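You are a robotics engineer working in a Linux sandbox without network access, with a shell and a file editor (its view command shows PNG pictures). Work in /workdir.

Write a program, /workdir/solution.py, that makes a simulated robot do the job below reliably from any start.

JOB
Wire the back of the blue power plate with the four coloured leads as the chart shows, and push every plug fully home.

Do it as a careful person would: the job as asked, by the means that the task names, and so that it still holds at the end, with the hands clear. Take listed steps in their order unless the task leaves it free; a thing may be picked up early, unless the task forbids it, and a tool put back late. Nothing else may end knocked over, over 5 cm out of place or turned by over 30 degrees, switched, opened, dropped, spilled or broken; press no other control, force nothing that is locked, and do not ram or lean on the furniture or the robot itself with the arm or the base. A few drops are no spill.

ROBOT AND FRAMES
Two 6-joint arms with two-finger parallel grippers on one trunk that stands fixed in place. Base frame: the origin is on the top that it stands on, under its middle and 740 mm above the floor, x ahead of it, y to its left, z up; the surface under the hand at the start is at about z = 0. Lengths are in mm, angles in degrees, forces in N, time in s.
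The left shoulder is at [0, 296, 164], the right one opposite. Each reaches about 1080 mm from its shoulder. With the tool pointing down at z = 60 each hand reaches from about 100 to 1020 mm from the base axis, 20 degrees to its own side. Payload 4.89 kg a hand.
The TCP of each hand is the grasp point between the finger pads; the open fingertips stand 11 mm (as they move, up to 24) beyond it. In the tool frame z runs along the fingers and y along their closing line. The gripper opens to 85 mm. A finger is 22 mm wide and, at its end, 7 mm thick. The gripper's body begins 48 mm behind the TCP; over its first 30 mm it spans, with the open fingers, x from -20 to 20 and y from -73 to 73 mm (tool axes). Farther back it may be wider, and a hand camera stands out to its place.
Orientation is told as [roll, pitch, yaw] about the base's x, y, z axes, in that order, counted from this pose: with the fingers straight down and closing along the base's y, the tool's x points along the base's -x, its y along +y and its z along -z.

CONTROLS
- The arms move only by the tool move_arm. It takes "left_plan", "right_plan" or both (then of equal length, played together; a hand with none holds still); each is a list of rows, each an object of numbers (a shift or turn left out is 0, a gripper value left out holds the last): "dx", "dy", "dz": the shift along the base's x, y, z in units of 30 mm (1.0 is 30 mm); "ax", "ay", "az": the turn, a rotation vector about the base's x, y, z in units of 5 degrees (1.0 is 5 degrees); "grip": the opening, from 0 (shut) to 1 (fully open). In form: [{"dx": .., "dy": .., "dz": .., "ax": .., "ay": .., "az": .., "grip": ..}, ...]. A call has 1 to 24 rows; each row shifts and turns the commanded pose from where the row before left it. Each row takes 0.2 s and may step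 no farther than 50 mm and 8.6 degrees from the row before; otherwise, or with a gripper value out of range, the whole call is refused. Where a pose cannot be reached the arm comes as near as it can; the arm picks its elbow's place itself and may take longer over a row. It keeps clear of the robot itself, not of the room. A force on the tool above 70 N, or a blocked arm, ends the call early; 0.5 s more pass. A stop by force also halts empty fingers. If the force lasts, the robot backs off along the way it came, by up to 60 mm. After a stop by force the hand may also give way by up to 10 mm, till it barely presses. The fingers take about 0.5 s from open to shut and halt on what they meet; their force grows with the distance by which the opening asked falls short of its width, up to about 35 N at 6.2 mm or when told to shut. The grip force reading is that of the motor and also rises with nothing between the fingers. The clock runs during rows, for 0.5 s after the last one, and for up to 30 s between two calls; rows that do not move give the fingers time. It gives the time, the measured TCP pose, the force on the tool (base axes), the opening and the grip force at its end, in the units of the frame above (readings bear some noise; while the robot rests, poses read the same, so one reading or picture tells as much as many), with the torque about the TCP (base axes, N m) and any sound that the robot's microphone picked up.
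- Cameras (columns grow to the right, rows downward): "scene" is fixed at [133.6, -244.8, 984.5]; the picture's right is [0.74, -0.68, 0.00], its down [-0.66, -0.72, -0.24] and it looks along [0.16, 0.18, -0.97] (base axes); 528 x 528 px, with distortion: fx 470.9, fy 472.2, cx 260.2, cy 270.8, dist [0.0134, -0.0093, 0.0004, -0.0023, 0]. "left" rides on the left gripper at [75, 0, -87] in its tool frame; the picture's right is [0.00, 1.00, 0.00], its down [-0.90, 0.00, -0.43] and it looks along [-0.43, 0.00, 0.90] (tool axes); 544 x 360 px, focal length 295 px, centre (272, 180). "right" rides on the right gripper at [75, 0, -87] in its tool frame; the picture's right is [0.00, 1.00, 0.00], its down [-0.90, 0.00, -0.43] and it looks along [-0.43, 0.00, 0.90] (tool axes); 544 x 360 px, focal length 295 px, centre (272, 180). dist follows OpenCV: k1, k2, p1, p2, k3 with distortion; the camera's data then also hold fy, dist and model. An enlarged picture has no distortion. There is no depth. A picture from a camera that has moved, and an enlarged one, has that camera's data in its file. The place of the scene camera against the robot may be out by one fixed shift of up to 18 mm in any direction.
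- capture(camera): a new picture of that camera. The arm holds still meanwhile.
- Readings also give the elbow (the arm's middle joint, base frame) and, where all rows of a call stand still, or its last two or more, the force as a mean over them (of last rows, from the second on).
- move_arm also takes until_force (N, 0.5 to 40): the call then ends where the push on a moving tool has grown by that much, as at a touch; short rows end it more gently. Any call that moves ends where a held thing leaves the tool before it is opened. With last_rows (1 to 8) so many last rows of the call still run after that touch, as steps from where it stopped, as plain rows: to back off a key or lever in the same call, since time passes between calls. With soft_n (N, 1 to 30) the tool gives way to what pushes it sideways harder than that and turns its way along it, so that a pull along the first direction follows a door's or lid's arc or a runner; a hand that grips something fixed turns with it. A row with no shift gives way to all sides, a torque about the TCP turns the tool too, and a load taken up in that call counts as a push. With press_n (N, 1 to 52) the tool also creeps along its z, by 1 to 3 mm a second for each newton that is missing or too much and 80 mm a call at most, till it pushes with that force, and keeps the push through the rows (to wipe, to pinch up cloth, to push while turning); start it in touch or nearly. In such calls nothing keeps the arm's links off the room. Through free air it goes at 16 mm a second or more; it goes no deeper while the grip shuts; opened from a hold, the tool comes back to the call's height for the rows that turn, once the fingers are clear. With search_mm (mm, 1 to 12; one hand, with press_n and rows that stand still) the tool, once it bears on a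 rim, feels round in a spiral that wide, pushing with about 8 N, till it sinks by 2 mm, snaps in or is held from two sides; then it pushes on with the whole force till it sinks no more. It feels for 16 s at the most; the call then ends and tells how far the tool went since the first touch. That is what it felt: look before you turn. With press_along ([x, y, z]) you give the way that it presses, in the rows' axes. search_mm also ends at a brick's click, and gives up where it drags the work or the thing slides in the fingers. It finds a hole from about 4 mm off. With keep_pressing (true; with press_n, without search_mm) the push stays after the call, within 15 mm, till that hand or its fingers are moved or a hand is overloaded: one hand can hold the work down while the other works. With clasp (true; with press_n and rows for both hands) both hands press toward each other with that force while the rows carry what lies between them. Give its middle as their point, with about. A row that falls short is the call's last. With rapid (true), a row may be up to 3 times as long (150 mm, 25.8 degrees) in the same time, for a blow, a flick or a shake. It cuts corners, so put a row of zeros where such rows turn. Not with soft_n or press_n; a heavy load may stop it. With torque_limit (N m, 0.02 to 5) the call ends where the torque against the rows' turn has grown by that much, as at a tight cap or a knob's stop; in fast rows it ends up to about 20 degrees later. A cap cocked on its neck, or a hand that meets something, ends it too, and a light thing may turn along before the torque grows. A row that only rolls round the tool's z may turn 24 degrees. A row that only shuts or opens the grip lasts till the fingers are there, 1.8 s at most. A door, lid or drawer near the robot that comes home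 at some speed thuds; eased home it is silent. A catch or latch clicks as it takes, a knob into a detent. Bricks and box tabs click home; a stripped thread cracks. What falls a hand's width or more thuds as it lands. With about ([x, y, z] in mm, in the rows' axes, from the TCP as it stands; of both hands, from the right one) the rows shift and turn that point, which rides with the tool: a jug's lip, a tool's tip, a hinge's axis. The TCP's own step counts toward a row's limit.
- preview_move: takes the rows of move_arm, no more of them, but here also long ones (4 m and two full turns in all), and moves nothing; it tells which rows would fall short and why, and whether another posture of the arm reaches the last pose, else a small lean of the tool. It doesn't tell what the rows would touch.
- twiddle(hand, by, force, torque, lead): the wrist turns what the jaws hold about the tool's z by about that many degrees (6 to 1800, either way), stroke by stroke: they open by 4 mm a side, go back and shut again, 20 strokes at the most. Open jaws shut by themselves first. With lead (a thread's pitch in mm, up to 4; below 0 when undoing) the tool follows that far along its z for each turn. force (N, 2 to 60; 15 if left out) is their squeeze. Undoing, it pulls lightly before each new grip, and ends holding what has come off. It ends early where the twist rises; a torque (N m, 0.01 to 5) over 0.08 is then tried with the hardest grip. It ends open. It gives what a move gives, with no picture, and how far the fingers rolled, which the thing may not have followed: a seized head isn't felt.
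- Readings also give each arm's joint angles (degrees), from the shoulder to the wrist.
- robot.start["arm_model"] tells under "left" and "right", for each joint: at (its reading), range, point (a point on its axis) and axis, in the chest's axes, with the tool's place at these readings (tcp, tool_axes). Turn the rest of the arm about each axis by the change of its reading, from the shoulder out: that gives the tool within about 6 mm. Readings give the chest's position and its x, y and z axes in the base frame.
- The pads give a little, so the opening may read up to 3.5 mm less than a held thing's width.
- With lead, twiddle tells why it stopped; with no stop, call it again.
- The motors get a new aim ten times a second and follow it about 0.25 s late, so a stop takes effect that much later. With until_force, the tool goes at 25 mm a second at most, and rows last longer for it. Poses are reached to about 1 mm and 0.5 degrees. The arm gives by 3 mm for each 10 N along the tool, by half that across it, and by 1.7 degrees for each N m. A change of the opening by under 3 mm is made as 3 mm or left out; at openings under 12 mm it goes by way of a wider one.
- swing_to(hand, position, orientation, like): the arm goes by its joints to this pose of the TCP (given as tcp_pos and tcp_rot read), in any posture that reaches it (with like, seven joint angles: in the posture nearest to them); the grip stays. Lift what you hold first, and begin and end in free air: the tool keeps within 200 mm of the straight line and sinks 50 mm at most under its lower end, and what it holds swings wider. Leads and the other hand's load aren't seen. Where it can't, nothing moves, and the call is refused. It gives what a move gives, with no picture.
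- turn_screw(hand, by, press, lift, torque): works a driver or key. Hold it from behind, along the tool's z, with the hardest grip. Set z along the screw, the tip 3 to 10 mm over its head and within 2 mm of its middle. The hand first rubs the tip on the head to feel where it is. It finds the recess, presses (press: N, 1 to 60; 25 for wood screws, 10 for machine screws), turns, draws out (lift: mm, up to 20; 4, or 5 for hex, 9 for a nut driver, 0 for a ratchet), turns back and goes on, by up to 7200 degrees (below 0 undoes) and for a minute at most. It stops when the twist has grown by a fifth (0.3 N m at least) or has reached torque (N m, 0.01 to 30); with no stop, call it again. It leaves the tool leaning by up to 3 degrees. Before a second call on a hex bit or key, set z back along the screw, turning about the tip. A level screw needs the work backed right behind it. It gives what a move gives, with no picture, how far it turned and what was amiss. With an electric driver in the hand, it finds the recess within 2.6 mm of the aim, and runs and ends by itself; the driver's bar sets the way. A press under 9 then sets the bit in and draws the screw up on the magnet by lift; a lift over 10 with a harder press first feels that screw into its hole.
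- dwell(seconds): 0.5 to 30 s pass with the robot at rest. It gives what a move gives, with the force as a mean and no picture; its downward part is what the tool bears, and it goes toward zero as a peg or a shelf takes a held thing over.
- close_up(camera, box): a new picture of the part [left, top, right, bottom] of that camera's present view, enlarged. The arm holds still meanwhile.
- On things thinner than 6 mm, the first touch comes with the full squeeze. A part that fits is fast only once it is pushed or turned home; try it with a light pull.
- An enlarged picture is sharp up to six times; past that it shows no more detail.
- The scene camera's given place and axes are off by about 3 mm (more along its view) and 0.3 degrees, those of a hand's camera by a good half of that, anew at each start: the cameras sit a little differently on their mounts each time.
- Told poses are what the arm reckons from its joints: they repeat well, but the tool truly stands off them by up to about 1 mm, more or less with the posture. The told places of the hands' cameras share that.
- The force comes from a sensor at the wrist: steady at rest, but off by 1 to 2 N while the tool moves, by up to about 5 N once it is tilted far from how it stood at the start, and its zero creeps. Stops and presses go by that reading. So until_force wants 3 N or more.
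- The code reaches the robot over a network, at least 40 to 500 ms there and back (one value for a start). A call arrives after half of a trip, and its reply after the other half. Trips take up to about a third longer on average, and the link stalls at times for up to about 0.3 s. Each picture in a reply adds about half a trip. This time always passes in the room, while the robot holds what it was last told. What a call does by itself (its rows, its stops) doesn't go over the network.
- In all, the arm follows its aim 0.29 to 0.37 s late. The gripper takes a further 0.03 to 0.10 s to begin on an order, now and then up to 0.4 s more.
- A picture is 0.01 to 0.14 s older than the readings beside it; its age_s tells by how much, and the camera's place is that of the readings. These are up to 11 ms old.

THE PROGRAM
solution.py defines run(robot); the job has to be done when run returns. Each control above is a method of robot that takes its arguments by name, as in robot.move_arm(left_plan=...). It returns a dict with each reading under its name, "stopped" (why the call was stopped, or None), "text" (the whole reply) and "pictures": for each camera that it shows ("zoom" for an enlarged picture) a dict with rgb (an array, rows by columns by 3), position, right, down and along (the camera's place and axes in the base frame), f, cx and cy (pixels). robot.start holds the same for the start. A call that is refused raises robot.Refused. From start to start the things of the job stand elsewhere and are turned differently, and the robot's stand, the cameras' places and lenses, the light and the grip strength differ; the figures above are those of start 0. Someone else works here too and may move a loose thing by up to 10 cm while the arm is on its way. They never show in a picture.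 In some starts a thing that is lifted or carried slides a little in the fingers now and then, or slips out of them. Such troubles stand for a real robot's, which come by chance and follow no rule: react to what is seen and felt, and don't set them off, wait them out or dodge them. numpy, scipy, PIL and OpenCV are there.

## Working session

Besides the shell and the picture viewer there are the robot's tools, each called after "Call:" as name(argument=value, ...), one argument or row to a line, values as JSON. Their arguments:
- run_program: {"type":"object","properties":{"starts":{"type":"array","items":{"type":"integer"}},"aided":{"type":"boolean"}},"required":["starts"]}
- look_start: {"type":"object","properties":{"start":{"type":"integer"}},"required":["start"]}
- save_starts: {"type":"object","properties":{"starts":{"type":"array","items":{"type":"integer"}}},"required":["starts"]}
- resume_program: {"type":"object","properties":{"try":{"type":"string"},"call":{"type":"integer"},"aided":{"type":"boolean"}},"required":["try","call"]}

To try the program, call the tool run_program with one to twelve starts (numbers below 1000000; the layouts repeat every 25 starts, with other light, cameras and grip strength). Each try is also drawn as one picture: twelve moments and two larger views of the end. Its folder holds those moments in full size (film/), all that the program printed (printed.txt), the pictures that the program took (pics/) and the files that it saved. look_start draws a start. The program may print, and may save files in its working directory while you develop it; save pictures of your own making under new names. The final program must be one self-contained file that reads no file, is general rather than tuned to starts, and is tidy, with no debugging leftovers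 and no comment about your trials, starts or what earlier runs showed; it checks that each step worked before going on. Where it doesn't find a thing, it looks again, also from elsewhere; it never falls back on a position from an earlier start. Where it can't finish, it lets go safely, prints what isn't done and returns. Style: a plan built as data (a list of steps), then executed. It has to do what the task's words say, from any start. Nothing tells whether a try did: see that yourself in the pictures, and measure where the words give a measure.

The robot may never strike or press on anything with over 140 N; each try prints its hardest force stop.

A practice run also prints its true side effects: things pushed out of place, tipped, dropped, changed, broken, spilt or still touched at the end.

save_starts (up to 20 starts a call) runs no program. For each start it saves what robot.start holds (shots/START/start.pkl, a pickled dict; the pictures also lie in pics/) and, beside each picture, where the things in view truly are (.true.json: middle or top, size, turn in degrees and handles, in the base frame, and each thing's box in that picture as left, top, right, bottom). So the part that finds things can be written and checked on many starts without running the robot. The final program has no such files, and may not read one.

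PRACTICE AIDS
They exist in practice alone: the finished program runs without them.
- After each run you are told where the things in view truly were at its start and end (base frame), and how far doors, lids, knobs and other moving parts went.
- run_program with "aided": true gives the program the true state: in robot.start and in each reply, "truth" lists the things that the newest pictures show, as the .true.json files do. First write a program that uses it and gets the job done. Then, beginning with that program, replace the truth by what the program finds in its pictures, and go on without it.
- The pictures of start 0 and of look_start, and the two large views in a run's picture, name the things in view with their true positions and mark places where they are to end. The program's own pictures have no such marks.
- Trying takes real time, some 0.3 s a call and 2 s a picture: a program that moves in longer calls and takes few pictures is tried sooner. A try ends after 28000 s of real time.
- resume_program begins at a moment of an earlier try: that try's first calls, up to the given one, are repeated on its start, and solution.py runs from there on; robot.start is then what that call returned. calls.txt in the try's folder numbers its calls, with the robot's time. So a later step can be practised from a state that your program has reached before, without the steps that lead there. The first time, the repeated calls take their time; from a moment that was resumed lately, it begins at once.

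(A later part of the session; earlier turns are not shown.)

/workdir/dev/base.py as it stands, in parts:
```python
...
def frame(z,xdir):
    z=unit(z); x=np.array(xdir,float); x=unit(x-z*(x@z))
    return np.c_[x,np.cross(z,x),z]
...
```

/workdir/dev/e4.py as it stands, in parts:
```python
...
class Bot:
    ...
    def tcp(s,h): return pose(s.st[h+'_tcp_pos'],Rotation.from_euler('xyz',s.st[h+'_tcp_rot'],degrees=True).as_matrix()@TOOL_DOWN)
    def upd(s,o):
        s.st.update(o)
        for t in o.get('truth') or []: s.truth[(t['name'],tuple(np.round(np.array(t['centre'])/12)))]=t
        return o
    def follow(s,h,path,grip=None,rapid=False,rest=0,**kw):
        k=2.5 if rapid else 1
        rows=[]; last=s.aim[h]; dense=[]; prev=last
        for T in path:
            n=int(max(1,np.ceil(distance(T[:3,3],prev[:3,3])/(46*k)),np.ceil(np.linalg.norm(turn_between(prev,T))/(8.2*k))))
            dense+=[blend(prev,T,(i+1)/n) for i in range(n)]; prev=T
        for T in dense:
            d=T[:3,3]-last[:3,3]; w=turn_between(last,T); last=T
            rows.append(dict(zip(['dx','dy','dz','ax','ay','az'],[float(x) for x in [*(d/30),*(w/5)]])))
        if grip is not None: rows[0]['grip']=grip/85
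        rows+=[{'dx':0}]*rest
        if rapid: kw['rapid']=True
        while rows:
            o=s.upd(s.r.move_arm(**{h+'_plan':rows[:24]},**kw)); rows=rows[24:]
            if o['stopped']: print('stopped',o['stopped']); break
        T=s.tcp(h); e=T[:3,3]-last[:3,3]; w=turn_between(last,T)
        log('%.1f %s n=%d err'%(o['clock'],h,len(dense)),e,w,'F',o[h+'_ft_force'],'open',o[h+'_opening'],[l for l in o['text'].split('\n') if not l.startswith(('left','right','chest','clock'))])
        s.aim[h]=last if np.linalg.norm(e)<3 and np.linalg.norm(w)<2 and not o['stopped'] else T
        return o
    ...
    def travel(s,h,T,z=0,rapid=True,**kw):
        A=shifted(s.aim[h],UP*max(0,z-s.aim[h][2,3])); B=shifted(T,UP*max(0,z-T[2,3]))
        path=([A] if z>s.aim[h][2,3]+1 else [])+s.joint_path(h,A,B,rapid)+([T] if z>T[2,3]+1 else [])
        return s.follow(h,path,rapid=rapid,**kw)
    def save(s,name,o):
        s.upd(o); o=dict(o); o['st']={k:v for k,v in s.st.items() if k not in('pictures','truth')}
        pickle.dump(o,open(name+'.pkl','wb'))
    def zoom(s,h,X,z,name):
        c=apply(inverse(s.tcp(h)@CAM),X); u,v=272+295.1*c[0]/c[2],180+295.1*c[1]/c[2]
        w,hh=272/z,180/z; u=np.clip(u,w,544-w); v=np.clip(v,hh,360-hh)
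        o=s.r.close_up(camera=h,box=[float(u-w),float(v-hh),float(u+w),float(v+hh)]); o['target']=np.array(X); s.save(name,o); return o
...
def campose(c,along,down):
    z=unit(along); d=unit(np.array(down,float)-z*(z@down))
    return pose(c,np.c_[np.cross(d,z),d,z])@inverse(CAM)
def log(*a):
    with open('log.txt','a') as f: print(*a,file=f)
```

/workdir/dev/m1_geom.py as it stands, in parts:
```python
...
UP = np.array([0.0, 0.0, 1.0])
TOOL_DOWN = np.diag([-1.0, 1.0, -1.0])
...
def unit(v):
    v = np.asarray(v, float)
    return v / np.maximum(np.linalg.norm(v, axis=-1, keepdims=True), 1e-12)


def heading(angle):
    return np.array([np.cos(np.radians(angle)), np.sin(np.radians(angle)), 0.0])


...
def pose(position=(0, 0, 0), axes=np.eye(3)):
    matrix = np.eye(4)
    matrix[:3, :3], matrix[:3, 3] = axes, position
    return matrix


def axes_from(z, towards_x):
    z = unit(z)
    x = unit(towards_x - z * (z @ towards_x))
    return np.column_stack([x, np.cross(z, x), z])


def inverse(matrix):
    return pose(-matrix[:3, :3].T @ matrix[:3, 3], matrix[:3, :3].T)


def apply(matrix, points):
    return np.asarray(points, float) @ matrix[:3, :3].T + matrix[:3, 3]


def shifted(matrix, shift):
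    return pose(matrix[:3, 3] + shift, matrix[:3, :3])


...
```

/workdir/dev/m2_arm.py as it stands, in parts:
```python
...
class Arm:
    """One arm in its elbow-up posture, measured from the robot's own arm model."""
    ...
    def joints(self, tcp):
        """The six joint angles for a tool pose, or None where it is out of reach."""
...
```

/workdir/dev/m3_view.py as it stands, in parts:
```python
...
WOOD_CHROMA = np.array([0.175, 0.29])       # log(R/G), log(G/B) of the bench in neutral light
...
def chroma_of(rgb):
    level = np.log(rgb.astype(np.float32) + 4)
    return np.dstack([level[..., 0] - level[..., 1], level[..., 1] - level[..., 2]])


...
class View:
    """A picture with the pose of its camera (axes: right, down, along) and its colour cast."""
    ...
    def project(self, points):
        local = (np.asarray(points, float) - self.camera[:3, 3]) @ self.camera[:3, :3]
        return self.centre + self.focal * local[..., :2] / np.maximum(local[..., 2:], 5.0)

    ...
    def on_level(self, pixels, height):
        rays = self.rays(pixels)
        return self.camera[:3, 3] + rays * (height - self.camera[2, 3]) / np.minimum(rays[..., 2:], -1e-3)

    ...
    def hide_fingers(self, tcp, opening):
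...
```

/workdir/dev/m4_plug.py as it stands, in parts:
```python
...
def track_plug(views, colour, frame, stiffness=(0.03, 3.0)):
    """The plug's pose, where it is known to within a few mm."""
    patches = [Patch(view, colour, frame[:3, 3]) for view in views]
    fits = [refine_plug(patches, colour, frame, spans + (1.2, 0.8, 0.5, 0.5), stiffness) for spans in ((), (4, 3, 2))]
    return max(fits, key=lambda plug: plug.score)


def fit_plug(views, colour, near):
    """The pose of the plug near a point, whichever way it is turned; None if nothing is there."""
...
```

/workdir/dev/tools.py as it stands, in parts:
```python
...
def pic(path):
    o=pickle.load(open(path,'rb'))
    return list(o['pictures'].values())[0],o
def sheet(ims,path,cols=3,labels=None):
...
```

View /workdir/v/s.png

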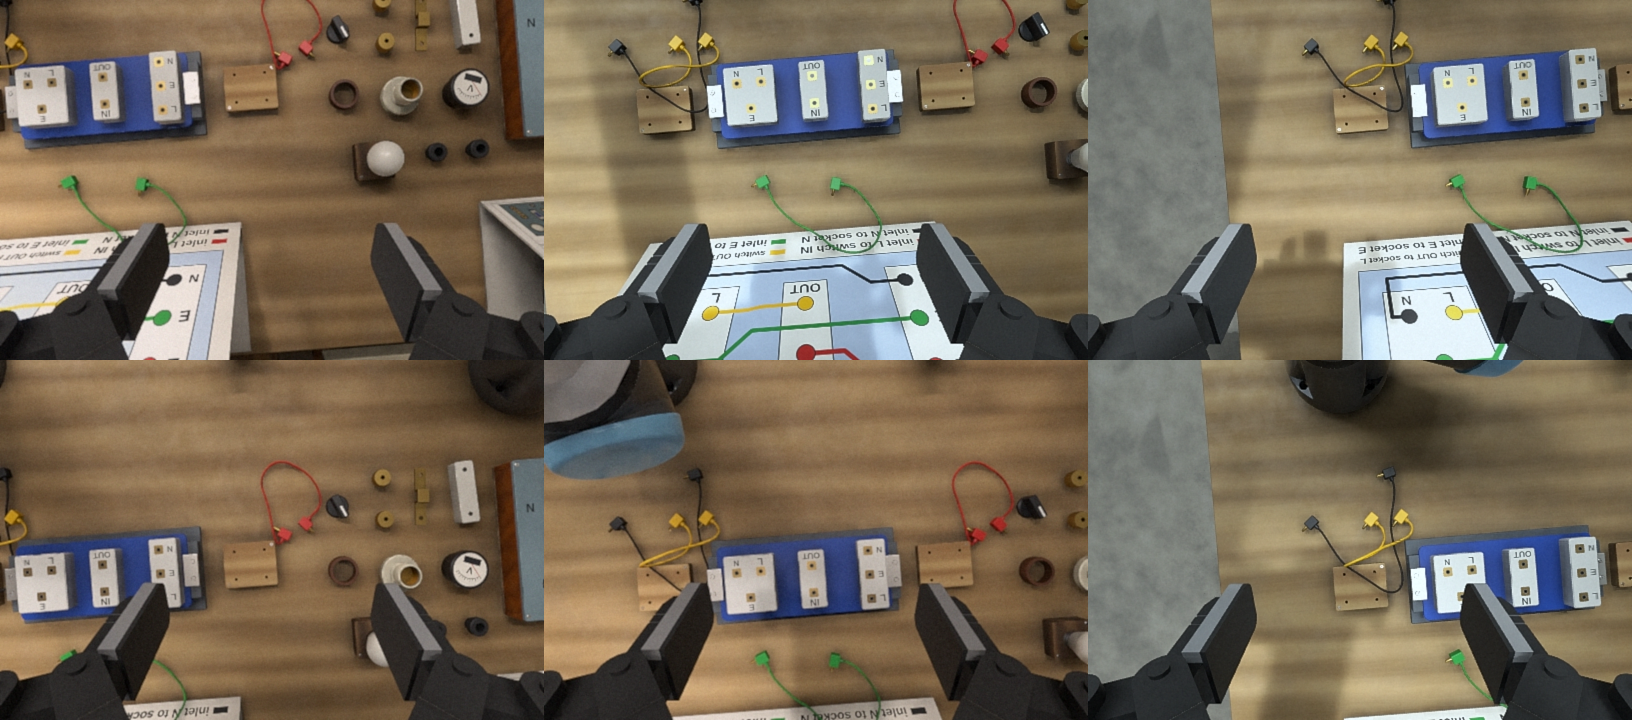

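View /workdir/v/a.png

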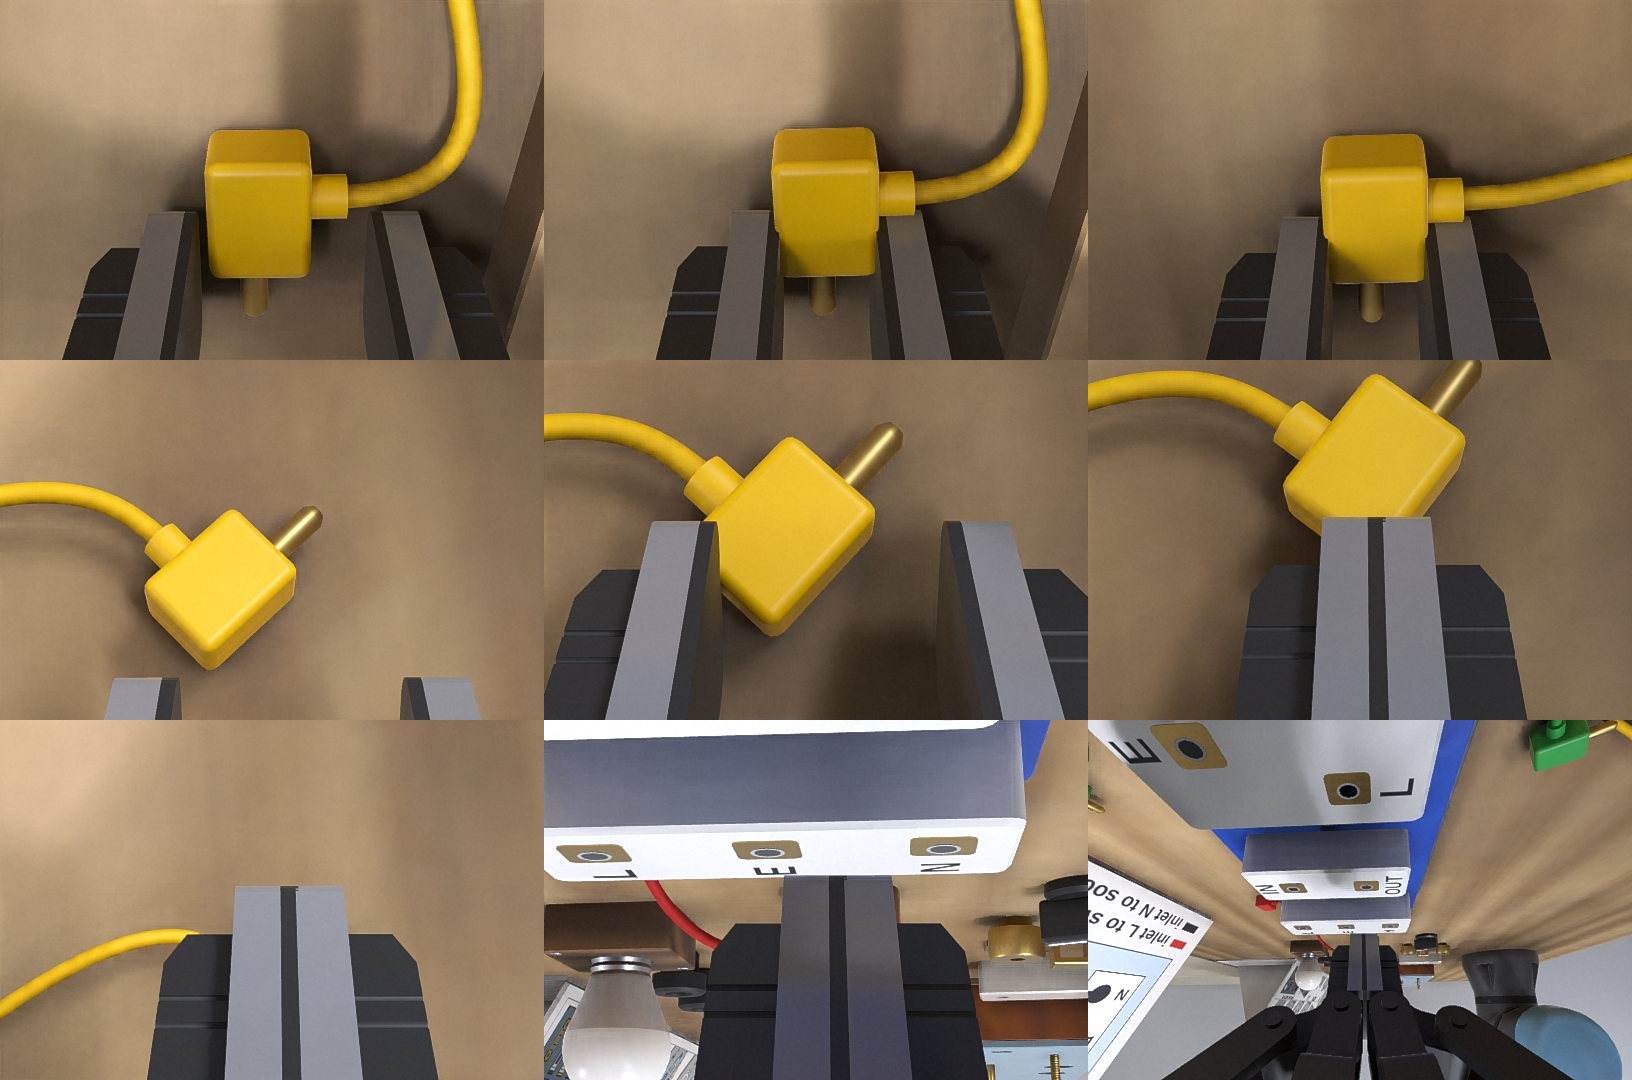

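```bash
cd /workdir/dev; cat ../runs/005_start0/calls.txt | sed -n 10,16p; python3 - <<'E'
import json
t=json.load(open('/workdir/shots/0/pics/000_scene.true.json')) if __import__('os').path.exists('/workdir/shots/0/pics/000_scene.true.json') else None
print(t)
E
ls ../shots/0 ../shots/0/pics
cat > e6run.py <<'E'
def mkview(b,h,o,cast):
    p=o['pictures']['zoom']
    v=View(p['rgb'],pose(p['position'],np.c_[p['right'],p['down'],p['along']]),p['f'],(p['cx']-.5,p['cy']-.5),cast)
    v.hide_fingers(b.tcp(h),b.st[h+'_opening']); return v
def run(robot):
    import pickle
    st=pickle.load(open('/workdir/shots/0/start.pkl','rb')) if False else None
    b=Bot(robot); h='right'
    b.travel('left',pose([400,300,300],TOOL_DOWN))
    C=np.array([318.1,-316.7,6]); a=unit([0.235,-0.972,0])
    R=axes_from(-UP,-a); tip=C+a*14-UP*3.5
    b.travel(h,pose(tip+UP*80,R),grip=24,rest=1)
    p=robot.capture(camera=h)['pictures'][h]; cast=np.median(chroma_of(p['rgb'][:220]).reshape(-1,2),0)-WOOD_CHROMA
    b.follow(h,[pose(tip+UP*40,R),pose(tip+UP*24,R)],rest=1)
    b.upd(robot.move_arm(right_plan=[{'grip':0}]))
    C2=np.array([240,-230,6.]); a2=unit([0,-1,0]); R2=axes_from(-UP,-a2); tip2=C2+a2*14-UP*3.5
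    b.follow(h,[pose(tip+UP*80,R),pose(tip2+UP*80,R2),pose(tip2+UP*40,R2),pose(tip2+UP*24.5,R2)],rest=1)
    b.upd(robot.move_arm(right_plan=[{'grip':24/85}]))
    b.follow(h,[pose(tip2+UP*120,R2)])
    vs=[]
    for j,al in enumerate([-UP,unit([0,0.5,-1])]):
        b.travel(h,campose(C2-al*220,al,heading(60)),rest=1)
        vs.append(mkview(b,h,b.zoom(h,C2,4,'b%d'%j),cast))
    P=fit_plug(vs,'yellow',C2); log(P.frame,P.score)
    a=unit(P.frame[:3,0]*[1,1,0]); C=P.position.copy(); C[2]=6
    t=(a-UP)/2**.5; R=axes_from(t,UP); tip=C-3.7*a+2.8*UP
    log(b.arms[h].joints(pose(tip-t*24,R)))
    b.travel(h,pose(tip-t*54,R),rest=1,rapid=False)
    v=mkview(b,h,b.zoom(h,C,4,'b2'),cast); P=track_plug([v],'yellow',P.frame); log(P.frame,P.score)
    C=v.on_level(v.project(P.position),6); tip=C-3.7*a+2.8*UP; log(C)
    b.follow(h,[pose(tip-t*34,R),pose(tip-t*24,R)],rest=1)
    b.zoom(h,C,4,'b3')
    b.upd(robot.move_arm(right_plan=[{'grip':0}])); log(b.st['right_opening'])
    b.zoom(h,C,4,'b4')
    G=inverse(b.tcp(h))@pose(C,P.frame[:3,:3])
    b.follow(h,[shifted(b.aim[h],UP*k) for k in (10,30,60,90,120)])
    F=b.tcp(h)@G
    v=mkview(b,h,b.zoom(h,F[:3,3],4,'b5'),cast); P=track_plug([v],'yellow',F); log(G,inverse(b.tcp(h))@P.frame,P.score)
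E
cat m1_geom.py m2_arm.py m3_view.py m4_plug.py e4.py e6run.py > ../solution.py
```

```text
10 15.3 s close_up
11 16.8 s move_arm
12 18.3 s move_arm
13 24.0 s move_arm
14 25.1 s move_arm
15 25.4 s close_up
16 27.8 s move_arm
{'time_s': 0.0, 'things': [{'name': 'red lead', 'centre': [398.0, 97.0, 21.0], 'corners': [[356.0, 90.0, 34.0], [436.0, 50.0, 6.0], [423.0, 145.0, 7.0], [403.0, 159.0, 6.0]], 'top_z': 50.0, 'box': [224, 168, 268, 202]}, {'name': 'red plug', 'centre': [449.0, 59.0, 6.0], 'size': [12.0, 14.0, 28.0], 'yaw': 16.0, 'tilt': 90, 'foot_top_z': [0.0, 12.0], 'box': [263, 185, 275, 195]}, {'name': 'red plug', 'centre': [392.0, 153.0, 6.0], 'size': [12.0, 14.0, 28.0], 'yaw': 3.0, 'tilt': 90, 'foot_top_z': [0.0, 12.0], 'box': [215, 169, 226, 181]}, {'name': 'green lead', 'centre': [390.0, -192.0, 19.0], 'corners': [[279.0, -148.0, 7.0], [359.0, -229.0, 35.0], [425.0, -231.0, 18.0], [490.0, -116.0, 6.0]], 'top_z': 35.0, 'box': [277, 232, 356, 311]}, {'name': 'green plug', 'centre': [269.0, -142.0, 6.0], 'size': [12.0, 14.0, 28.0], 'yaw': 120.0, 'tilt': 90, 'foot_top_z': [0.0, 13.0], 'box': [267, 301, 277, 315]}, {'name': 'green plug', 'centre': [498.0, -106.0, 6.0], 'size': [12.0, 14.0, 28.0], 'yaw': -138.0, 'tilt': 90, 'foot_top_z': [0.0, 12.0], 'box': [330, 223, 343, 233]}, {'name': 'yellow lead', 'centre': [283.0, -207.0, 5.0], 'corners': [[208.0, -123.0, 6.0], [326.0, -315.0, 6.0], [339.0, -303.0, 6.0], [217.0, -117.0, 9.0]], 'top_z': 9.0, 'box': [241, 315, 351, 352]}, {'name': 'yellow plug', 'centre': [317.0, -323.0, 6.0], 'size': [12.0, 14.0, 28.0], 'yaw': 31.0, 'tilt': 90, 'foot_top_z': [0.0, 12.0], 'box': [340, 351, 353, 363]}, {'name': 'yellow plug', 'centre': [219.0, -138.0, 6.0], 'size': [12.0, 14.0, 28.0], 'yaw': 122.0, 'tilt': 90, 'foot_top_z': [0.0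, 12.0], 'box': [245, 318, 255, 331]}, {'name': 'black lead', 'centre': [469.0, -302.0, 3.0], 'corners': [[441.0, -430.0, 7.0], [470.0, -429.0, 5.0], [472.0, -171.0, 7.0], [447.0, -174.0, 5.0]], 'top_z': 8.0, 'box': [341, 255, 438, 356]}, {'name': 'black plug', 'centre': [484.0, -166.0, 6.0], 'size': [12.0, 14.0, 28.0], 'yaw': 1.0, 'tilt': 89, 'foot_top_z': [0.0, 13.0], 'box': [347, 245, 358, 258]}, {'name': 'black plug', 'centre': [429.0, -432.0, 7.0], 'size': [12.0, 14.0, 28.0], 'yaw': 162.0, 'tilt': 90, 'foot_top_z': [0.0, 13.0], 'box': [418, 353, 430, 367]}, {'name': 'wiring chart', 'centre': [651.0, -77.0, 133.0], 'size': [420.0, 193.0, 265.0], 'yaw': -85.0, 'tilt': 0, 'foot_top_z': [0.0, 265.0], 'box': [278, 34, 530, 266]}, {'name': 'clamped power plate', 'centre': [371.0, -103.0, 25.0], 'size': [270.0, 124.0, 50.0], 'yaw': -87.0, 'tilt': 0, 'foot_top_z': [0.0, 50.0], 'box': [229, 203, 359, 329]}, {'name': 'light bulb', 'centre': [444.0, 284.0, 41.0], 'size': [45.0, 45.0, 74.0], 'yaw': -84.0, 'tilt': 0, 'foot_top_z': [4.0, 78.0], 'box': [188, 100, 208, 125]}]}
../shots/0:
pics
start.pkl

../shots/0/pics:
000_left.json
000_left.png
000_left.true.json
000_right.json
000_right.png
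000_right.true.json
000_scene.json
000_scene.png
000_scene.true.json
```

Call:
run_program(
  starts=[0],
)

```text
start 0: the program ran to its end; ended at 27 s after 20 calls; force stops 1, the hardest at 70 N; side effects: pw yellow lead a is still touched; picture: runs/008_start0/film.png
truly, at the start (base frame, mm): red lead middle [398.0, 97.0, 21.0]; red plug middle [449.0, 59.0, 6.0], turned 16.0 degrees; red plug middle [392.0, 153.0, 6.0], turned 3.0 degrees; green lead middle [390.0, -192.0, 19.0]; green plug middle [269.0, -142.0, 6.0], turned 120.0 degrees; green plug middle [498.0, -106.0, 6.0], turned -138.0 degrees; yellow lead middle [283.0, -207.0, 5.0]; yellow plug middle [317.0, -323.0, 6.0], turned 31.0 degrees; yellow plug middle [219.0, -138.0, 6.0], turned 122.0 degrees; black lead middle [469.0, -302.0, 3.0]; black plug middle [484.0, -166.0, 6.0], turned 1.0 degrees; black plug middle [429.0, -432.0, 7.0], turned 162.0 degrees; wiring chart middle [651.0, -77.0, 133.0], turned -85.0 degrees; clamped power plate middle [371.0, -103.0, 25.0], turned -87.0 degrees; light bulb middle [444.0, 284.0, 41.0], turned -84.0 degrees
truly, at the end (base frame, mm): red lead middle [398.0, 97.0, 21.0]; red plug middle [449.0, 59.0, 6.0], turned 16.0 degrees; red plug middle [392.0, 153.0, 6.0], turned 3.0 degrees; green lead middle [391.0, -191.0, 19.0]; green plug middle [498.0, -106.0, 6.0], turned -140.0 degrees; yellow lead middle [265.0, -173.0, 57.0]; yellow plug middle [244.0, -225.0, 127.0], turned 48.0 degrees; yellow plug middle [213.0, -133.0, 8.0], turned 130.0 degrees; black lead middle [469.0, -302.0, 3.0]; black plug middle [484.0, -167.0, 6.0], turned -2.0 degrees; black plug middle [429.0, -432.0, 7.0], turned 162.0 degrees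; clamped power plate middle [371.0, -103.0, 25.0], turned -87.0 degrees; light bulb middle [444.0, 284.0, 41.0], turned -84.0 degrees; lamp holder middle [350.0, 320.0, 24.0], turned -84.0 degrees; cable bush middle [430.0, 373.0, 11.0], turned -84.0 degrees; shade ring middle [348.0, 239.0, 8.0], turned -84.0 degrees
```

```bash
cd /workdir/dev; cat ../runs/008_start0/log.txt ../runs/008_start0/printed.txt; python3 -c "
from tools import *
sheet([pic('../runs/008_start0/b%d.pkl'%k)[0]['rgb'] for k in range(6)],'../v/a.png',3)
"
```

```text
1.8 left n=4 err [0.1 0.1 0.3] [-0.1 -0.2  0.2] F [-0.9, -0.2, -0.3] open 85.0 []
3.7 right n=4 err [-0.39  0.01  0.3 ] [-0.1  -0.02 -0.19] F [0.5, -0.6, 0.4] open 24.5 []
5.6 right n=2 err [-0.29  0.01  0.1 ] [-0.1  -0.02 -0.09] F [0.4, 0.3, -0.2] open 24.5 []
9.4 right n=7 err [-0.3  0.   0.2] [0.  0.  0.1] F [-0.1, -0.7, 0.2] open 14.0 []
12.2 right n=3 err [0.1 0.4 0. ] [0. 0. 0.] F [0.3, -0.6, -0.3] open 24.1 []
14.9 right n=8 err [-0.16  0.25 -0.21] [ 0.1  -0.16 -0.06] F [0.6, -0.4, 0.7] open 24.1 []
16.8 right n=2 err [0.26 0.26 0.43] [ 0.15 -0.14  0.05] F [-0.1, 0.4, -0.2] open 24.1 []
[[  -0.76    0.64   -0.03  250.19]
 [  -0.64   -0.76    0.01 -219.02]
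 [  -0.02    0.03    1.      8.27]
 [   0.      0.      0.      1.  ]] 0.9117984777774151
[ 27.3   17.45 123.1   96.28  99.05  -9.17]
20.1 right n=7 err [-0.11  0.01 -0.48] [-0.15 -0.26  0.33] F [0.8, 1.1, 1.2] open 24.1 []
[[  -0.79    0.61   -0.01  251.31]
 [  -0.61   -0.79   -0.07 -218.68]
 [  -0.05   -0.05    1.      7.23]
 [   0.      0.      0.      1.  ]] 0.9689351225108431
[ 251.03 -218.95    6.  ]
22.0 right n=2 err [1.08 1.12 1.53] [ 0.51 -0.49  0.07] F [1.9, 4.5, 5.7] open 24.1 []
14.0
26.9 right n=5 err [-0.12  0.12  1.23] [ 0.47 -0.78 -0.22] F [0.6, 1.0, 0.5] open 14.0 ['stops so far: 1, the hardest at 70 N']
[[ 0.68 -0.01  0.73  0.12]
 [ 0.05 -1.   -0.05 -0.14]
 [ 0.73  0.07 -0.68 28.89]
 [ 0.    0.    0.    1.  ]] [[ 0.66 -0.02  0.75  1.73]
 [-0.04 -1.    0.01  1.9 ]
 [ 0.75 -0.04 -0.66 31.55]
 [ 0.    0.    0.    1.  ]] 0.7109539267786762
```

View /workdir/v/a.png

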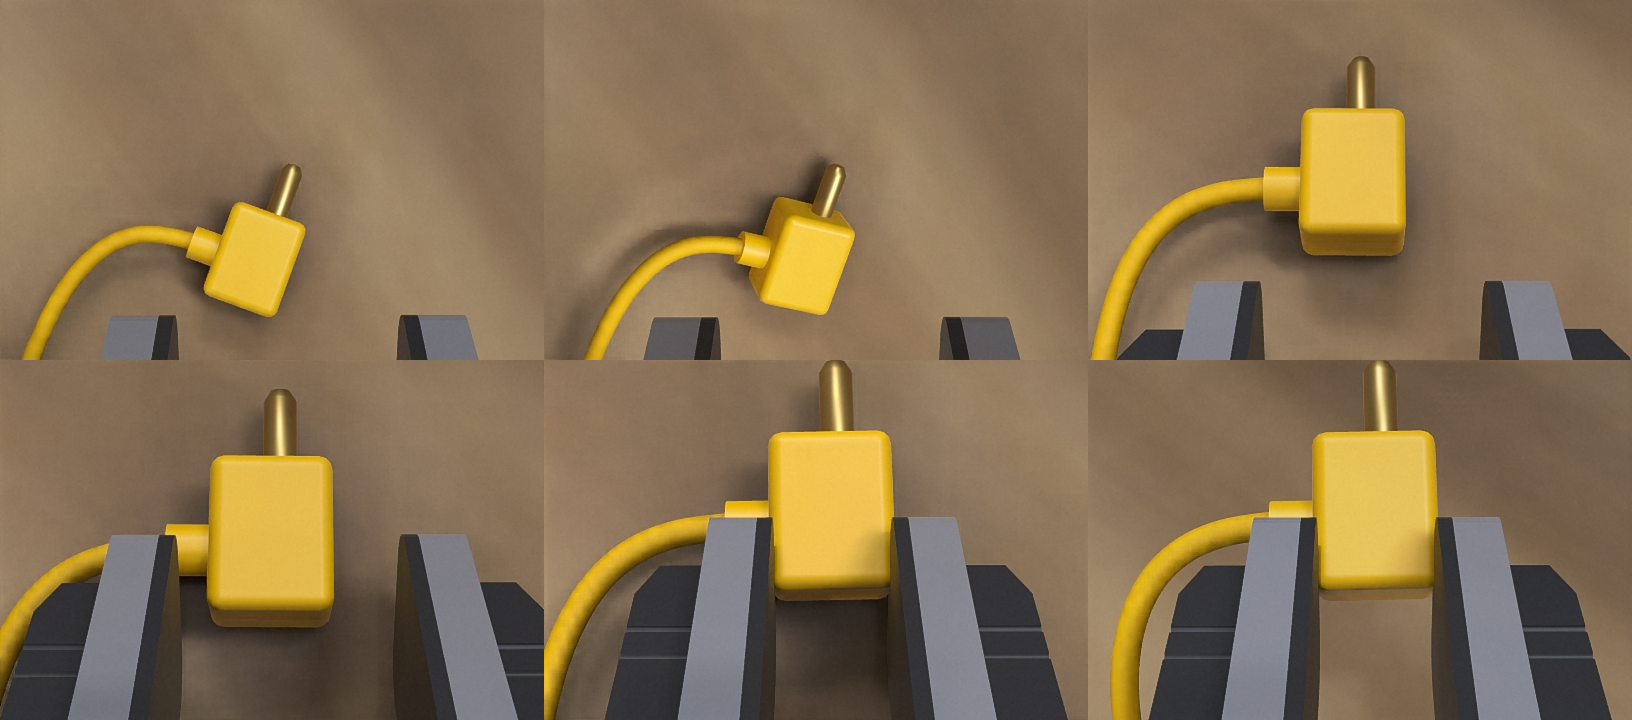

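```bash
cd /workdir/dev; sed -i "s/'F',o\[h+'_ft_force'\],/'F',o[h+'_ft_force'],o[h+'_ft_torque'],/" e4.py
cat > e6b.py <<'E'
def mkview(b,h,o,cast):
    p=o['pictures']['zoom']
    v=View(p['rgb'],pose(p['position'],np.c_[p['right'],p['down'],p['along']]),p['f'],(p['cx']-.5,p['cy']-.5),cast)
    v.hide_fingers(b.tcp(h),b.st[h+'_opening']); return v
def run(robot):
    b=Bot(robot); h='right'; cast=(0.05,0.05)
    G=pose([0.5,0,30],axes_from([0.74,0,-0.67],np.array([0.67,0,0.74])))
    S=np.array([355.2,-91.0,51.]); c3=unit([0,-1,0])
    F=pose(S+UP*(19+6),axes_from(c3,-UP))
    b.travel(h,shifted(F,UP*50)@inverse(G),rapid=False)
    b.follow(h,[shifted(F,UP*20)@inverse(G),F@inverse(G)],rest=1)
    b.zoom(h,S+UP*12,3,'c0'); b.save('c1',robot.capture(camera='right')); b.save('c2',robot.close_up(camera='scene',box=[240,210,340,310]))
E
cat m1_geom.py m2_arm.py m3_view.py m4_plug.py e4.py e6b.py > ../solution.py
```

```text
(no output)
```

Call:
resume_program(
  try="008_start0",
  call=20,
)

```text
start 0: the program ran to its end; ended at 35 s after 5 calls; force stops 1, the hardest at 70 N; side effects: pw yellow lead a is still touched; picture: runs/009_start0/film.png
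truly, at the start (base frame, mm): red lead middle [398.0, 97.0, 21.0]; red plug middle [449.0, 59.0, 6.0], turned 16.0 degrees; red plug middle [392.0, 153.0, 6.0], turned 3.0 degrees; green lead middle [390.0, -192.0, 19.0]; green plug middle [269.0, -142.0, 6.0], turned 120.0 degrees; green plug middle [498.0, -106.0, 6.0], turned -138.0 degrees; yellow lead middle [283.0, -207.0, 5.0]; yellow plug middle [317.0, -323.0, 6.0], turned 31.0 degrees; yellow plug middle [219.0, -138.0, 6.0], turned 122.0 degrees; black lead middle [469.0, -302.0, 3.0]; black plug middle [484.0, -166.0, 6.0], turned 1.0 degrees; black plug middle [429.0, -432.0, 7.0], turned 162.0 degrees; wiring chart middle [651.0, -77.0, 133.0], turned -85.0 degrees; clamped power plate middle [371.0, -103.0, 25.0], turned -87.0 degrees; light bulb middle [444.0, 284.0, 41.0], turned -84.0 degrees
truly, at the end (base frame, mm): red lead middle [398.0, 97.0, 21.0]; red plug middle [449.0, 59.0, 6.0], turned 16.0 degrees; red plug middle [392.0, 153.0, 6.0], turned 3.0 degrees; green lead middle [391.0, -191.0, 19.0]; green plug middle [285.0, -129.0, 6.0], turned 104.0 degrees; green plug middle [498.0, -106.0, 6.0], turned -140.0 degrees; yellow lead middle [313.0, -62.0, 51.0]; yellow plug middle [356.0, -93.0, 68.0], turned -90.0 degrees; yellow plug middle [256.0, -92.0, 8.0], turned -172.0 degrees; black lead middle [469.0, -302.0, 3.0]; black plug middle [484.0, -167.0, 6.0], turned -2.0 degrees; black plug middle [429.0, -432.0, 7.0], turned 162.0 degrees; clamped power plate middle [371.0, -103.0, 25.0], turned -87.0 degrees; light bulb middle [444.0, 284.0, 41.0], turned -84.0 degrees; wiring chart middle [651.0, -77.0, 133.0], turned -85.0 degrees; lamp holder middle [350.0, 320.0, 24.0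], turned -84.0 degrees
```

```bash
cd /workdir/dev; cat ../runs/009_start0/log.txt ../runs/009_start0/printed.txt; python3 -c "
from tools import *
sheet([pic('../runs/009_start0/c%d.pkl'%k)[0]['rgb'] for k in range(3)],'../v/a.png',3)
"
```

```text
31.2 right n=14 err [-0.1   0.56  0.53] [ 0.24 -0.15  0.27] F [-0.7, -0.7, -1.0] [0.16, -0.06, -0.12] open 14.0 ['stops so far: 1, the hardest at 70 N']
33.6 right n=2 err [ 0.9  -0.14  1.03] [ 0.14 -0.07  0.23] F [-0.2, -0.4, -0.8] [0.12, -0.02, -0.06] open 14.0 ['stops so far: 1, the hardest at 70 N']
```

View /workdir/v/a.png

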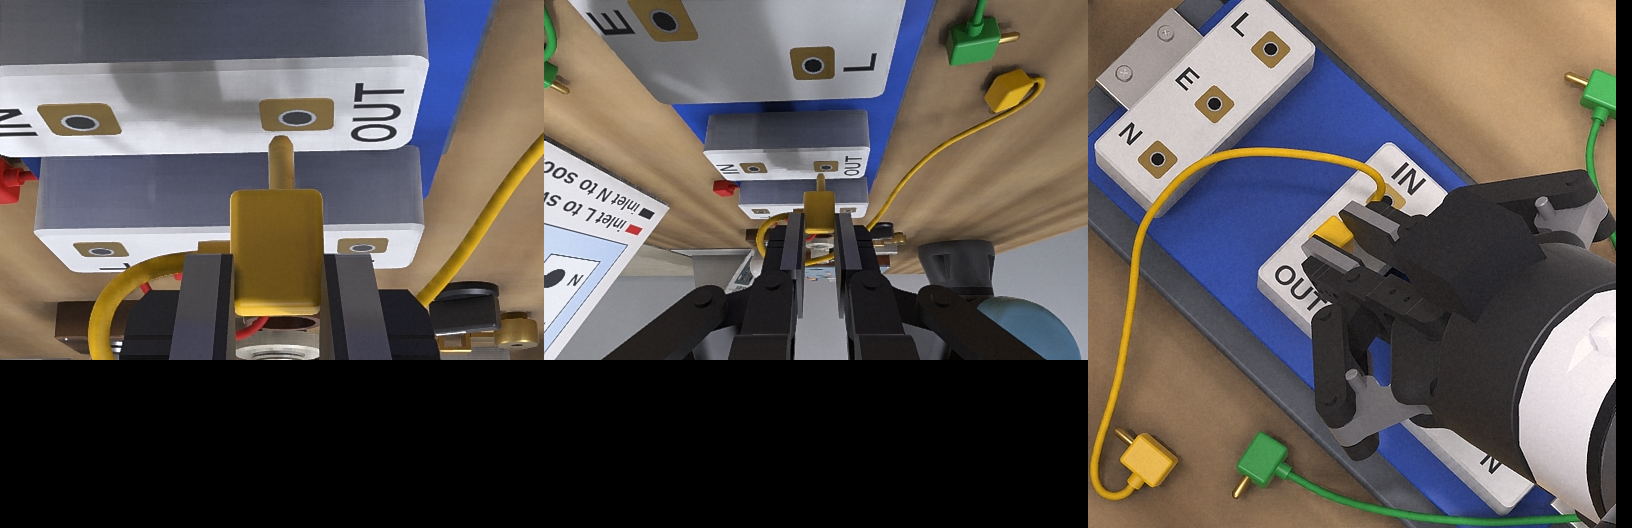

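```bash
cd /workdir/dev; cat ../runs/009_start0/calls.txt | tail -3
cat > e6c.py <<'E'
def rep(b,h,t):
    o=b.st; log(t,o['clock'],o[h+'_tcp_pos'],o[h+'_tcp_rot'],o[h+'_ft_force'],o[h+'_ft_torque'],o[h+'_opening'],o['stopped'],[l for l in o['text'].split('\n') if not l.startswith(('left','right','chest','clock'))]); b.aim[h]=b.tcp(h)
def run(robot):
    b=Bot(robot); h='right'
    S=np.array([355.2,-91.0,51.]); rep(b,h,'s')
    b.upd(robot.move_arm(right_plan=[{'dz':-1/30}]*14,until_force=4)); rep(b,h,'touch')
    b.zoom(h,S+UP*12,4,'d0')
    b.upd(robot.move_arm(right_plan=[{'dz':0}]*3,press_n=15,search_mm=4,press_along=[0,0,-1])); rep(b,h,'search')
    b.zoom(h,S+UP*12,4,'d1')
    b.upd(robot.move_arm(right_plan=[{'dz':0}]*8,press_n=25,press_along=[0,0,-1])); rep(b,h,'press')
    b.zoom(h,S+UP*12,4,'d2')
    b.upd(robot.move_arm(right_plan=[{'dz':0}]*8,press_n=35,press_along=[0,0,-1])); rep(b,h,'press')
    b.zoom(h,S+UP*12,4,'d3')
    b.upd(robot.move_arm(right_plan=[{'dz':0}]*8,press_n=48,press_along=[0,0,-1])); rep(b,h,'press')
    b.zoom(h,S+UP*12,4,'d4')
    b.upd(robot.move_arm(right_plan=[{'grip':20/85}])); rep(b,h,'open')
    b.follow(h,[b.aim[h]@pose([0,0,-25])])
    b.zoom(h,S+UP*12,4,'d5')
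E
cat m1_geom.py m2_arm.py m3_view.py m4_plug.py e4.py e6c.py > ../solution.py
```

```text
23 33.9 s close_up
24 34.2 s capture
25 34.6 s close_up
```

Call:
resume_program(
  try="009_start0",
  call=25,
)

```text
start 0: the program ran to its end; ended at 56 s after 13 calls; force stops 0; side effects: none; picture: runs/010_start0/film.png
truly, at the start (base frame, mm): red lead middle [398.0, 97.0, 21.0]; red plug middle [449.0, 59.0, 6.0], turned 16.0 degrees; red plug middle [392.0, 153.0, 6.0], turned 3.0 degrees; green lead middle [390.0, -192.0, 19.0]; green plug middle [269.0, -142.0, 6.0], turned 120.0 degrees; green plug middle [498.0, -106.0, 6.0], turned -138.0 degrees; yellow lead middle [283.0, -207.0, 5.0]; yellow plug middle [317.0, -323.0, 6.0], turned 31.0 degrees; yellow plug middle [219.0, -138.0, 6.0], turned 122.0 degrees; black lead middle [469.0, -302.0, 3.0]; black plug middle [484.0, -166.0, 6.0], turned 1.0 degrees; black plug middle [429.0, -432.0, 7.0], turned 162.0 degrees; wiring chart middle [651.0, -77.0, 133.0], turned -85.0 degrees; clamped power plate middle [371.0, -103.0, 25.0], turned -87.0 degrees; light bulb middle [444.0, 284.0, 41.0], turned -84.0 degrees
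truly, at the end (base frame, mm): red lead middle [398.0, 97.0, 21.0]; red plug middle [449.0, 59.0, 6.0], turned 16.0 degrees; red plug middle [392.0, 153.0, 6.0], turned 3.0 degrees; green lead middle [391.0, -191.0, 19.0]; green plug middle [285.0, -129.0, 6.0], turned 104.0 degrees; green plug middle [498.0, -106.0, 6.0], turned -140.0 degrees; yellow lead middle [311.0, -61.0, 46.0]; yellow plug middle [354.0, -92.0, 54.0], turned -88.0 degrees; yellow plug middle [255.0, -92.0, 8.0], turned -167.0 degrees; black lead middle [469.0, -302.0, 3.0]; black plug middle [484.0, -167.0, 6.0], turned -3.0 degrees; black plug middle [429.0, -432.0, 7.0], turned 162.0 degrees; clamped power plate middle [371.0, -103.0, 25.0], turned -87.0 degrees; light bulb middle [444.0, 284.0, 41.0], turned -84.0 degrees; lamp holder middle [350.0, 320.0, 24.0], turned -84.0 degrees; wiring chart middle [651.0, -77.0, 133.0], turned -85.0 degrees
```

```bash
cd /workdir/dev; cat ../runs/010_start0/log.txt ../runs/010_start0/printed.txt; python3 -c "
from tools import *
sheet([pic('../runs/010_start0/d%d.pkl'%k)[0]['rgb'] for k in range(6)],'../v/a.png',3)
"
```

```text
s 34.6 [356.0, -110.8, 99.8] [-0.2, -42.3, 90.3] [-0.2, -0.6, -0.4] [0.11, -0.01, -0.06] 14.0 None ['5.28 times; it has an f, cx and cy of its own']
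touch 36.9 [356.0, -110.9, 95.4] [-0.1, -42.3, 90.3] [-0.4, -0.1, -0.3] [0.09, -0.03, -0.06] 14.0 stopped in row 7 (right hand): the force on the tool changed by as much as was asked; the commanded pose now lies on the row's line, as far along as the tool got ['stops so far: 1, the hardest at 70 N', "stopped in row 7 (right hand): the force on the tool changed by as much as was asked; the commanded pose now lies on the row's line, as far along as the tool got"]
search 43.2 [354.5, -112.8, 84.7] [0.6, -44.8, 89.8] [0.0, -0.6, 0.6] [0.08, -0.04, -0.07] 14.0 stopped in row 3 (right hand): it sank and bears again, or is held from two sides; the commanded pose is now the measured one ['the right tool went since the first touch: [-1.6, -1.8, -10.5]', 'heard: snap', 'stops so far: 1, the hardest at 70 N', 'stopped in row 3 (right hand): it sank and bears again, or is held from two sides; the commanded pose is now the measured one']
press 46.1 [354.6, -113.2, 84.2] [0.6, -45.6, 90.0] [-6.3, -2.0, 23.2] [0.33, 0.13, 0.04] 14.0 None ['stops so far: 1, the hardest at 70 N']
press 49.0 [354.5, -113.3, 83.8] [0.7, -46.1, 90.1] [-10.6, -2.7, 35.8] [0.54, 0.2, 0.1] 14.0 None ['stops so far: 1, the hardest at 70 N']
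press 51.9 [354.1, -113.8, 82.5] [0.8, -46.4, 90.1] [-12.3, -8.0, 46.1] [0.63, 0.36, 0.2] 14.0 None ['stops so far: 1, the hardest at 70 N']
open 54.4 [354.1, -114.0, 82.5] [1.0, -46.3, 90.0] [-0.3, 0.2, -0.4] [0.03, -0.02, -0.07] 20.3 None ['stops so far: 1, the hardest at 70 N']
55.5 right n=1 err [  0.26   1.17 -13.87] [-1.3  -0.07 -0.47] F [-0.5, -0.1, -0.9] [0.11, -0.02, -0.09] open 20.3 ['stops so far: 1, the hardest at 70 N']
```

View /workdir/v/a.png

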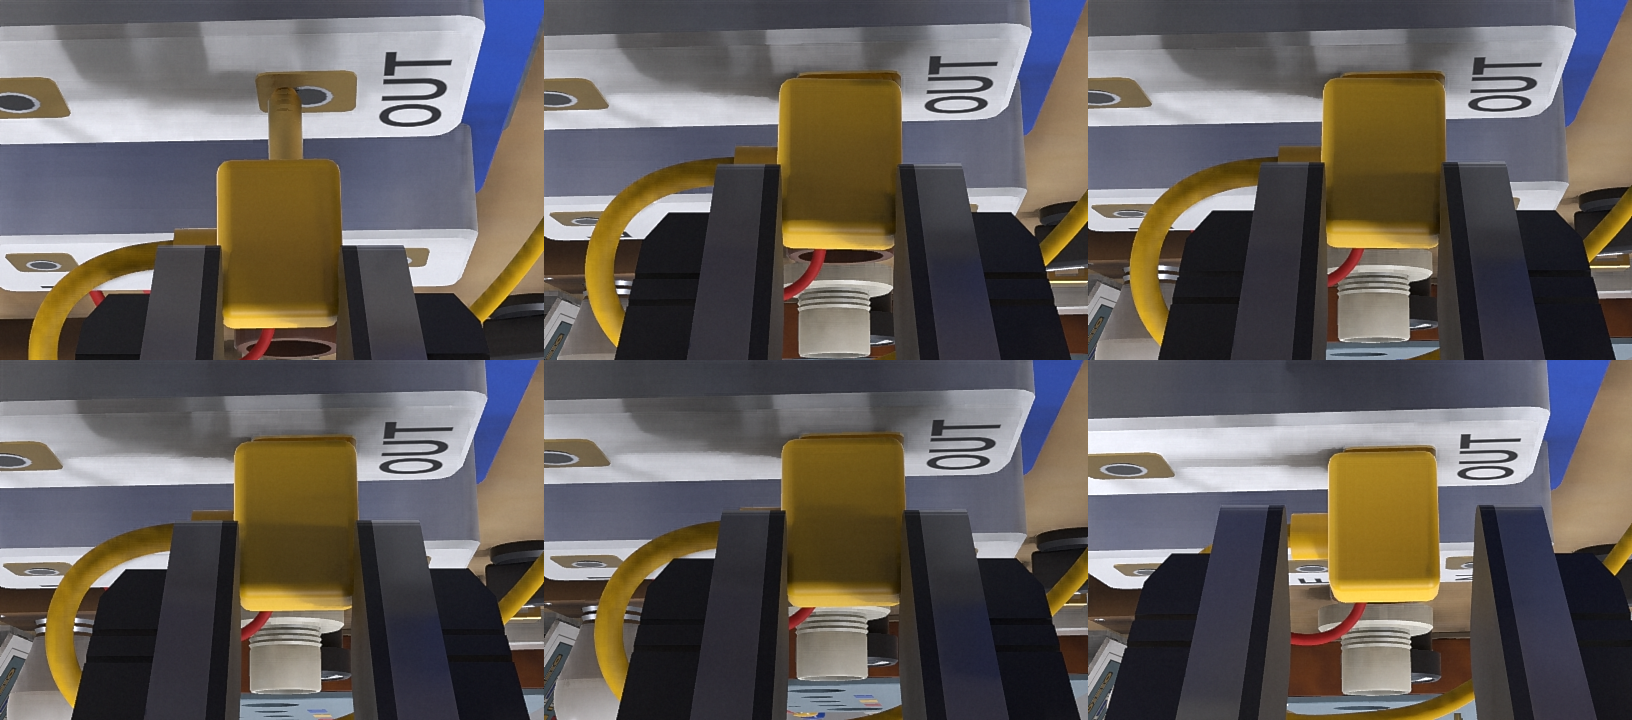

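```bash
cd /workdir/dev
cat > e6d.py <<'E'
def run(robot):
    b=Bot(robot); h='right'
    sc=robot.capture(camera='scene')['pictures']['scene']
    X=np.array([330,-150,420.]); y=unit(sc['position']-X); z=unit(np.cross(y,[1,0,0])); 
    if z[1]<0: z=-z
    for s in (1,-1):
        T=pose(X,np.c_[np.cross(s*y,z),s*y,z]); q=b.arms[h].joints(T); log(q)
    z=unit(np.cross(y,[1,-1,0])); z*=np.sign(z[1])
    Ts=[pose(X,np.c_[np.cross(s*y,z),s*y,z]) for s in (1,-1)]
    T=min(Ts,key=lambda T:abs(b.arms[h].joints(T)[5])); log(b.arms[h].joints(T))
    b.travel(h,T,z=420,rapid=False,rest=2)
    P=apply(T,[0,0,15]); d=P-sc['position']; u=sc['cx']+sc['f']*(d@sc['right'])/(d@sc['along']); v=sc['cy']+sc['f']*(d@sc['down'])/(d@sc['along'])
    b.save('e0',robot.close_up(camera='scene',box=[float(u-44),float(v-44),float(u+44),float(v+44)]))
    b.travel('left',campose([420,280,400],unit([-0.15,-1,-0.35]),UP),rapid=False,rest=1)
    b.save('e1',robot.capture(camera='left'))
    b.zoom(h,apply(T,[0,0,30]),4,'e2')
E
cat m1_geom.py m2_arm.py m3_view.py m4_plug.py e4.py e6d.py > ../solution.py
```

```text
(no output)
```

Call:
resume_program(
  try="008_start0",
  call=20,
)

```text
start 0: the program crashed; ended at 28 s after 1 calls; force stops 0; side effects: pw yellow lead a is still touched; picture: runs/011_start0/film.png
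truly, at the start (base frame, mm): red lead middle [398.0, 97.0, 21.0]; red plug middle [449.0, 59.0, 6.0], turned 16.0 degrees; red plug middle [392.0, 153.0, 6.0], turned 3.0 degrees; green lead middle [390.0, -192.0, 19.0]; green plug middle [269.0, -142.0, 6.0], turned 120.0 degrees; green plug middle [498.0, -106.0, 6.0], turned -138.0 degrees; yellow lead middle [283.0, -207.0, 5.0]; yellow plug middle [317.0, -323.0, 6.0], turned 31.0 degrees; yellow plug middle [219.0, -138.0, 6.0], turned 122.0 degrees; black lead middle [469.0, -302.0, 3.0]; black plug middle [484.0, -166.0, 6.0], turned 1.0 degrees; black plug middle [429.0, -432.0, 7.0], turned 162.0 degrees; wiring chart middle [651.0, -77.0, 133.0], turned -85.0 degrees; clamped power plate middle [371.0, -103.0, 25.0], turned -87.0 degrees; light bulb middle [444.0, 284.0, 41.0], turned -84.0 degrees
truly, at the end (base frame, mm): red lead middle [398.0, 97.0, 21.0]; red plug middle [449.0, 59.0, 6.0], turned 16.0 degrees; red plug middle [392.0, 153.0, 6.0], turned 3.0 degrees; green lead middle [391.0, -191.0, 19.0]; yellow lead middle [265.0, -173.0, 57.0]; yellow plug middle [244.0, -225.0, 127.0], turned 48.0 degrees; yellow plug middle [213.0, -133.0, 8.0], turned 130.0 degrees; black lead middle [469.0, -302.0, 3.0]; black plug middle [429.0, -432.0, 7.0], turned 162.0 degrees; clamped power plate middle [371.0, -103.0, 25.0], turned -87.0 degrees; light bulb middle [444.0, 284.0, 41.0], turned -84.0 degrees; lamp holder middle [350.0, 320.0, 24.0], turned -84.0 degrees; cable bush middle [430.0, 373.0, 11.0], turned -84.0 degrees; shade ring middle [348.0, 239.0, 8.0], turned -84.0 degrees; voltmeter middle [341.0, 409.0, 17.0], turned -104.0 degrees; knurled nut middle [272.0, 297.0, 9.0],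 turned -84.0 degrees
Traceback (most recent call last):
  File "solution.py", line 504, in run
    T=min(Ts,key=lambda T:abs(b.arms[h].joints(T)[5])); log(b.arms[h].joints(T))
  File "solution.py", line 504, in <lambda>
    T=min(Ts,key=lambda T:abs(b.arms[h].joints(T)[5])); log(b.arms[h].joints(T))
                              ~~~~~~~~~~~~~~~~~~~^^^
TypeError: 'NoneType' object is not subscriptable
```

```bash
cd /workdir/dev
sed -i 's/z=unit(np.cross(y,\[1,-1,0\])); z\*=np.sign(z\[1\])/z=unit(np.cross(y,[1,0.4,0])); z*=np.sign(z[1])/' e6d.py
python3 - <<'E'
from load import *
st=pickle.load(open('/workdir/shots/0/start.pkl','rb')); A=Arm(st['arm_model']['right'],np.array(st['chest position']))
X=np.array([330,-150,420.]); y=unit(st['pictures']['scene']['position']-X)
for k in (0,0.4,1):
    z=unit(np.cross(y,[1,k,0])); z*=np.sign(z[1])
    print([A.joints(pose(X,np.c_[np.cross(s*y,z),s*y,z])) for s in (1,-1)])
print(A.limits)
E
cat m1_geom.py m2_arm.py m3_view.py m4_plug.py e4.py e6d.py > ../solution.py
```

```text
[array([ -22.92,  -13.84,  119.36,   -7.81,   24.72, -130.33]), array([-22.92, -13.84, 119.36,  -7.81,  24.72,  49.67])]
[array([ -14.49,   -5.89,  106.66,    8.19,   36.32, -113.15]), array([-14.49,  -5.89, 106.66,   8.19,  36.32,  66.85])]
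[array([  -4.44,    3.25,   92.48,   15.24,   49.83, -103.73]), array([-4.44,  3.25, 92.48, 15.24, 49.83, 76.27])]
[[-170.  170.]
 [ -95.  112.]
 [   2.  164.]
 [ -66.  273.]
 [-170.  170.]
 [-175.  175.]]
```

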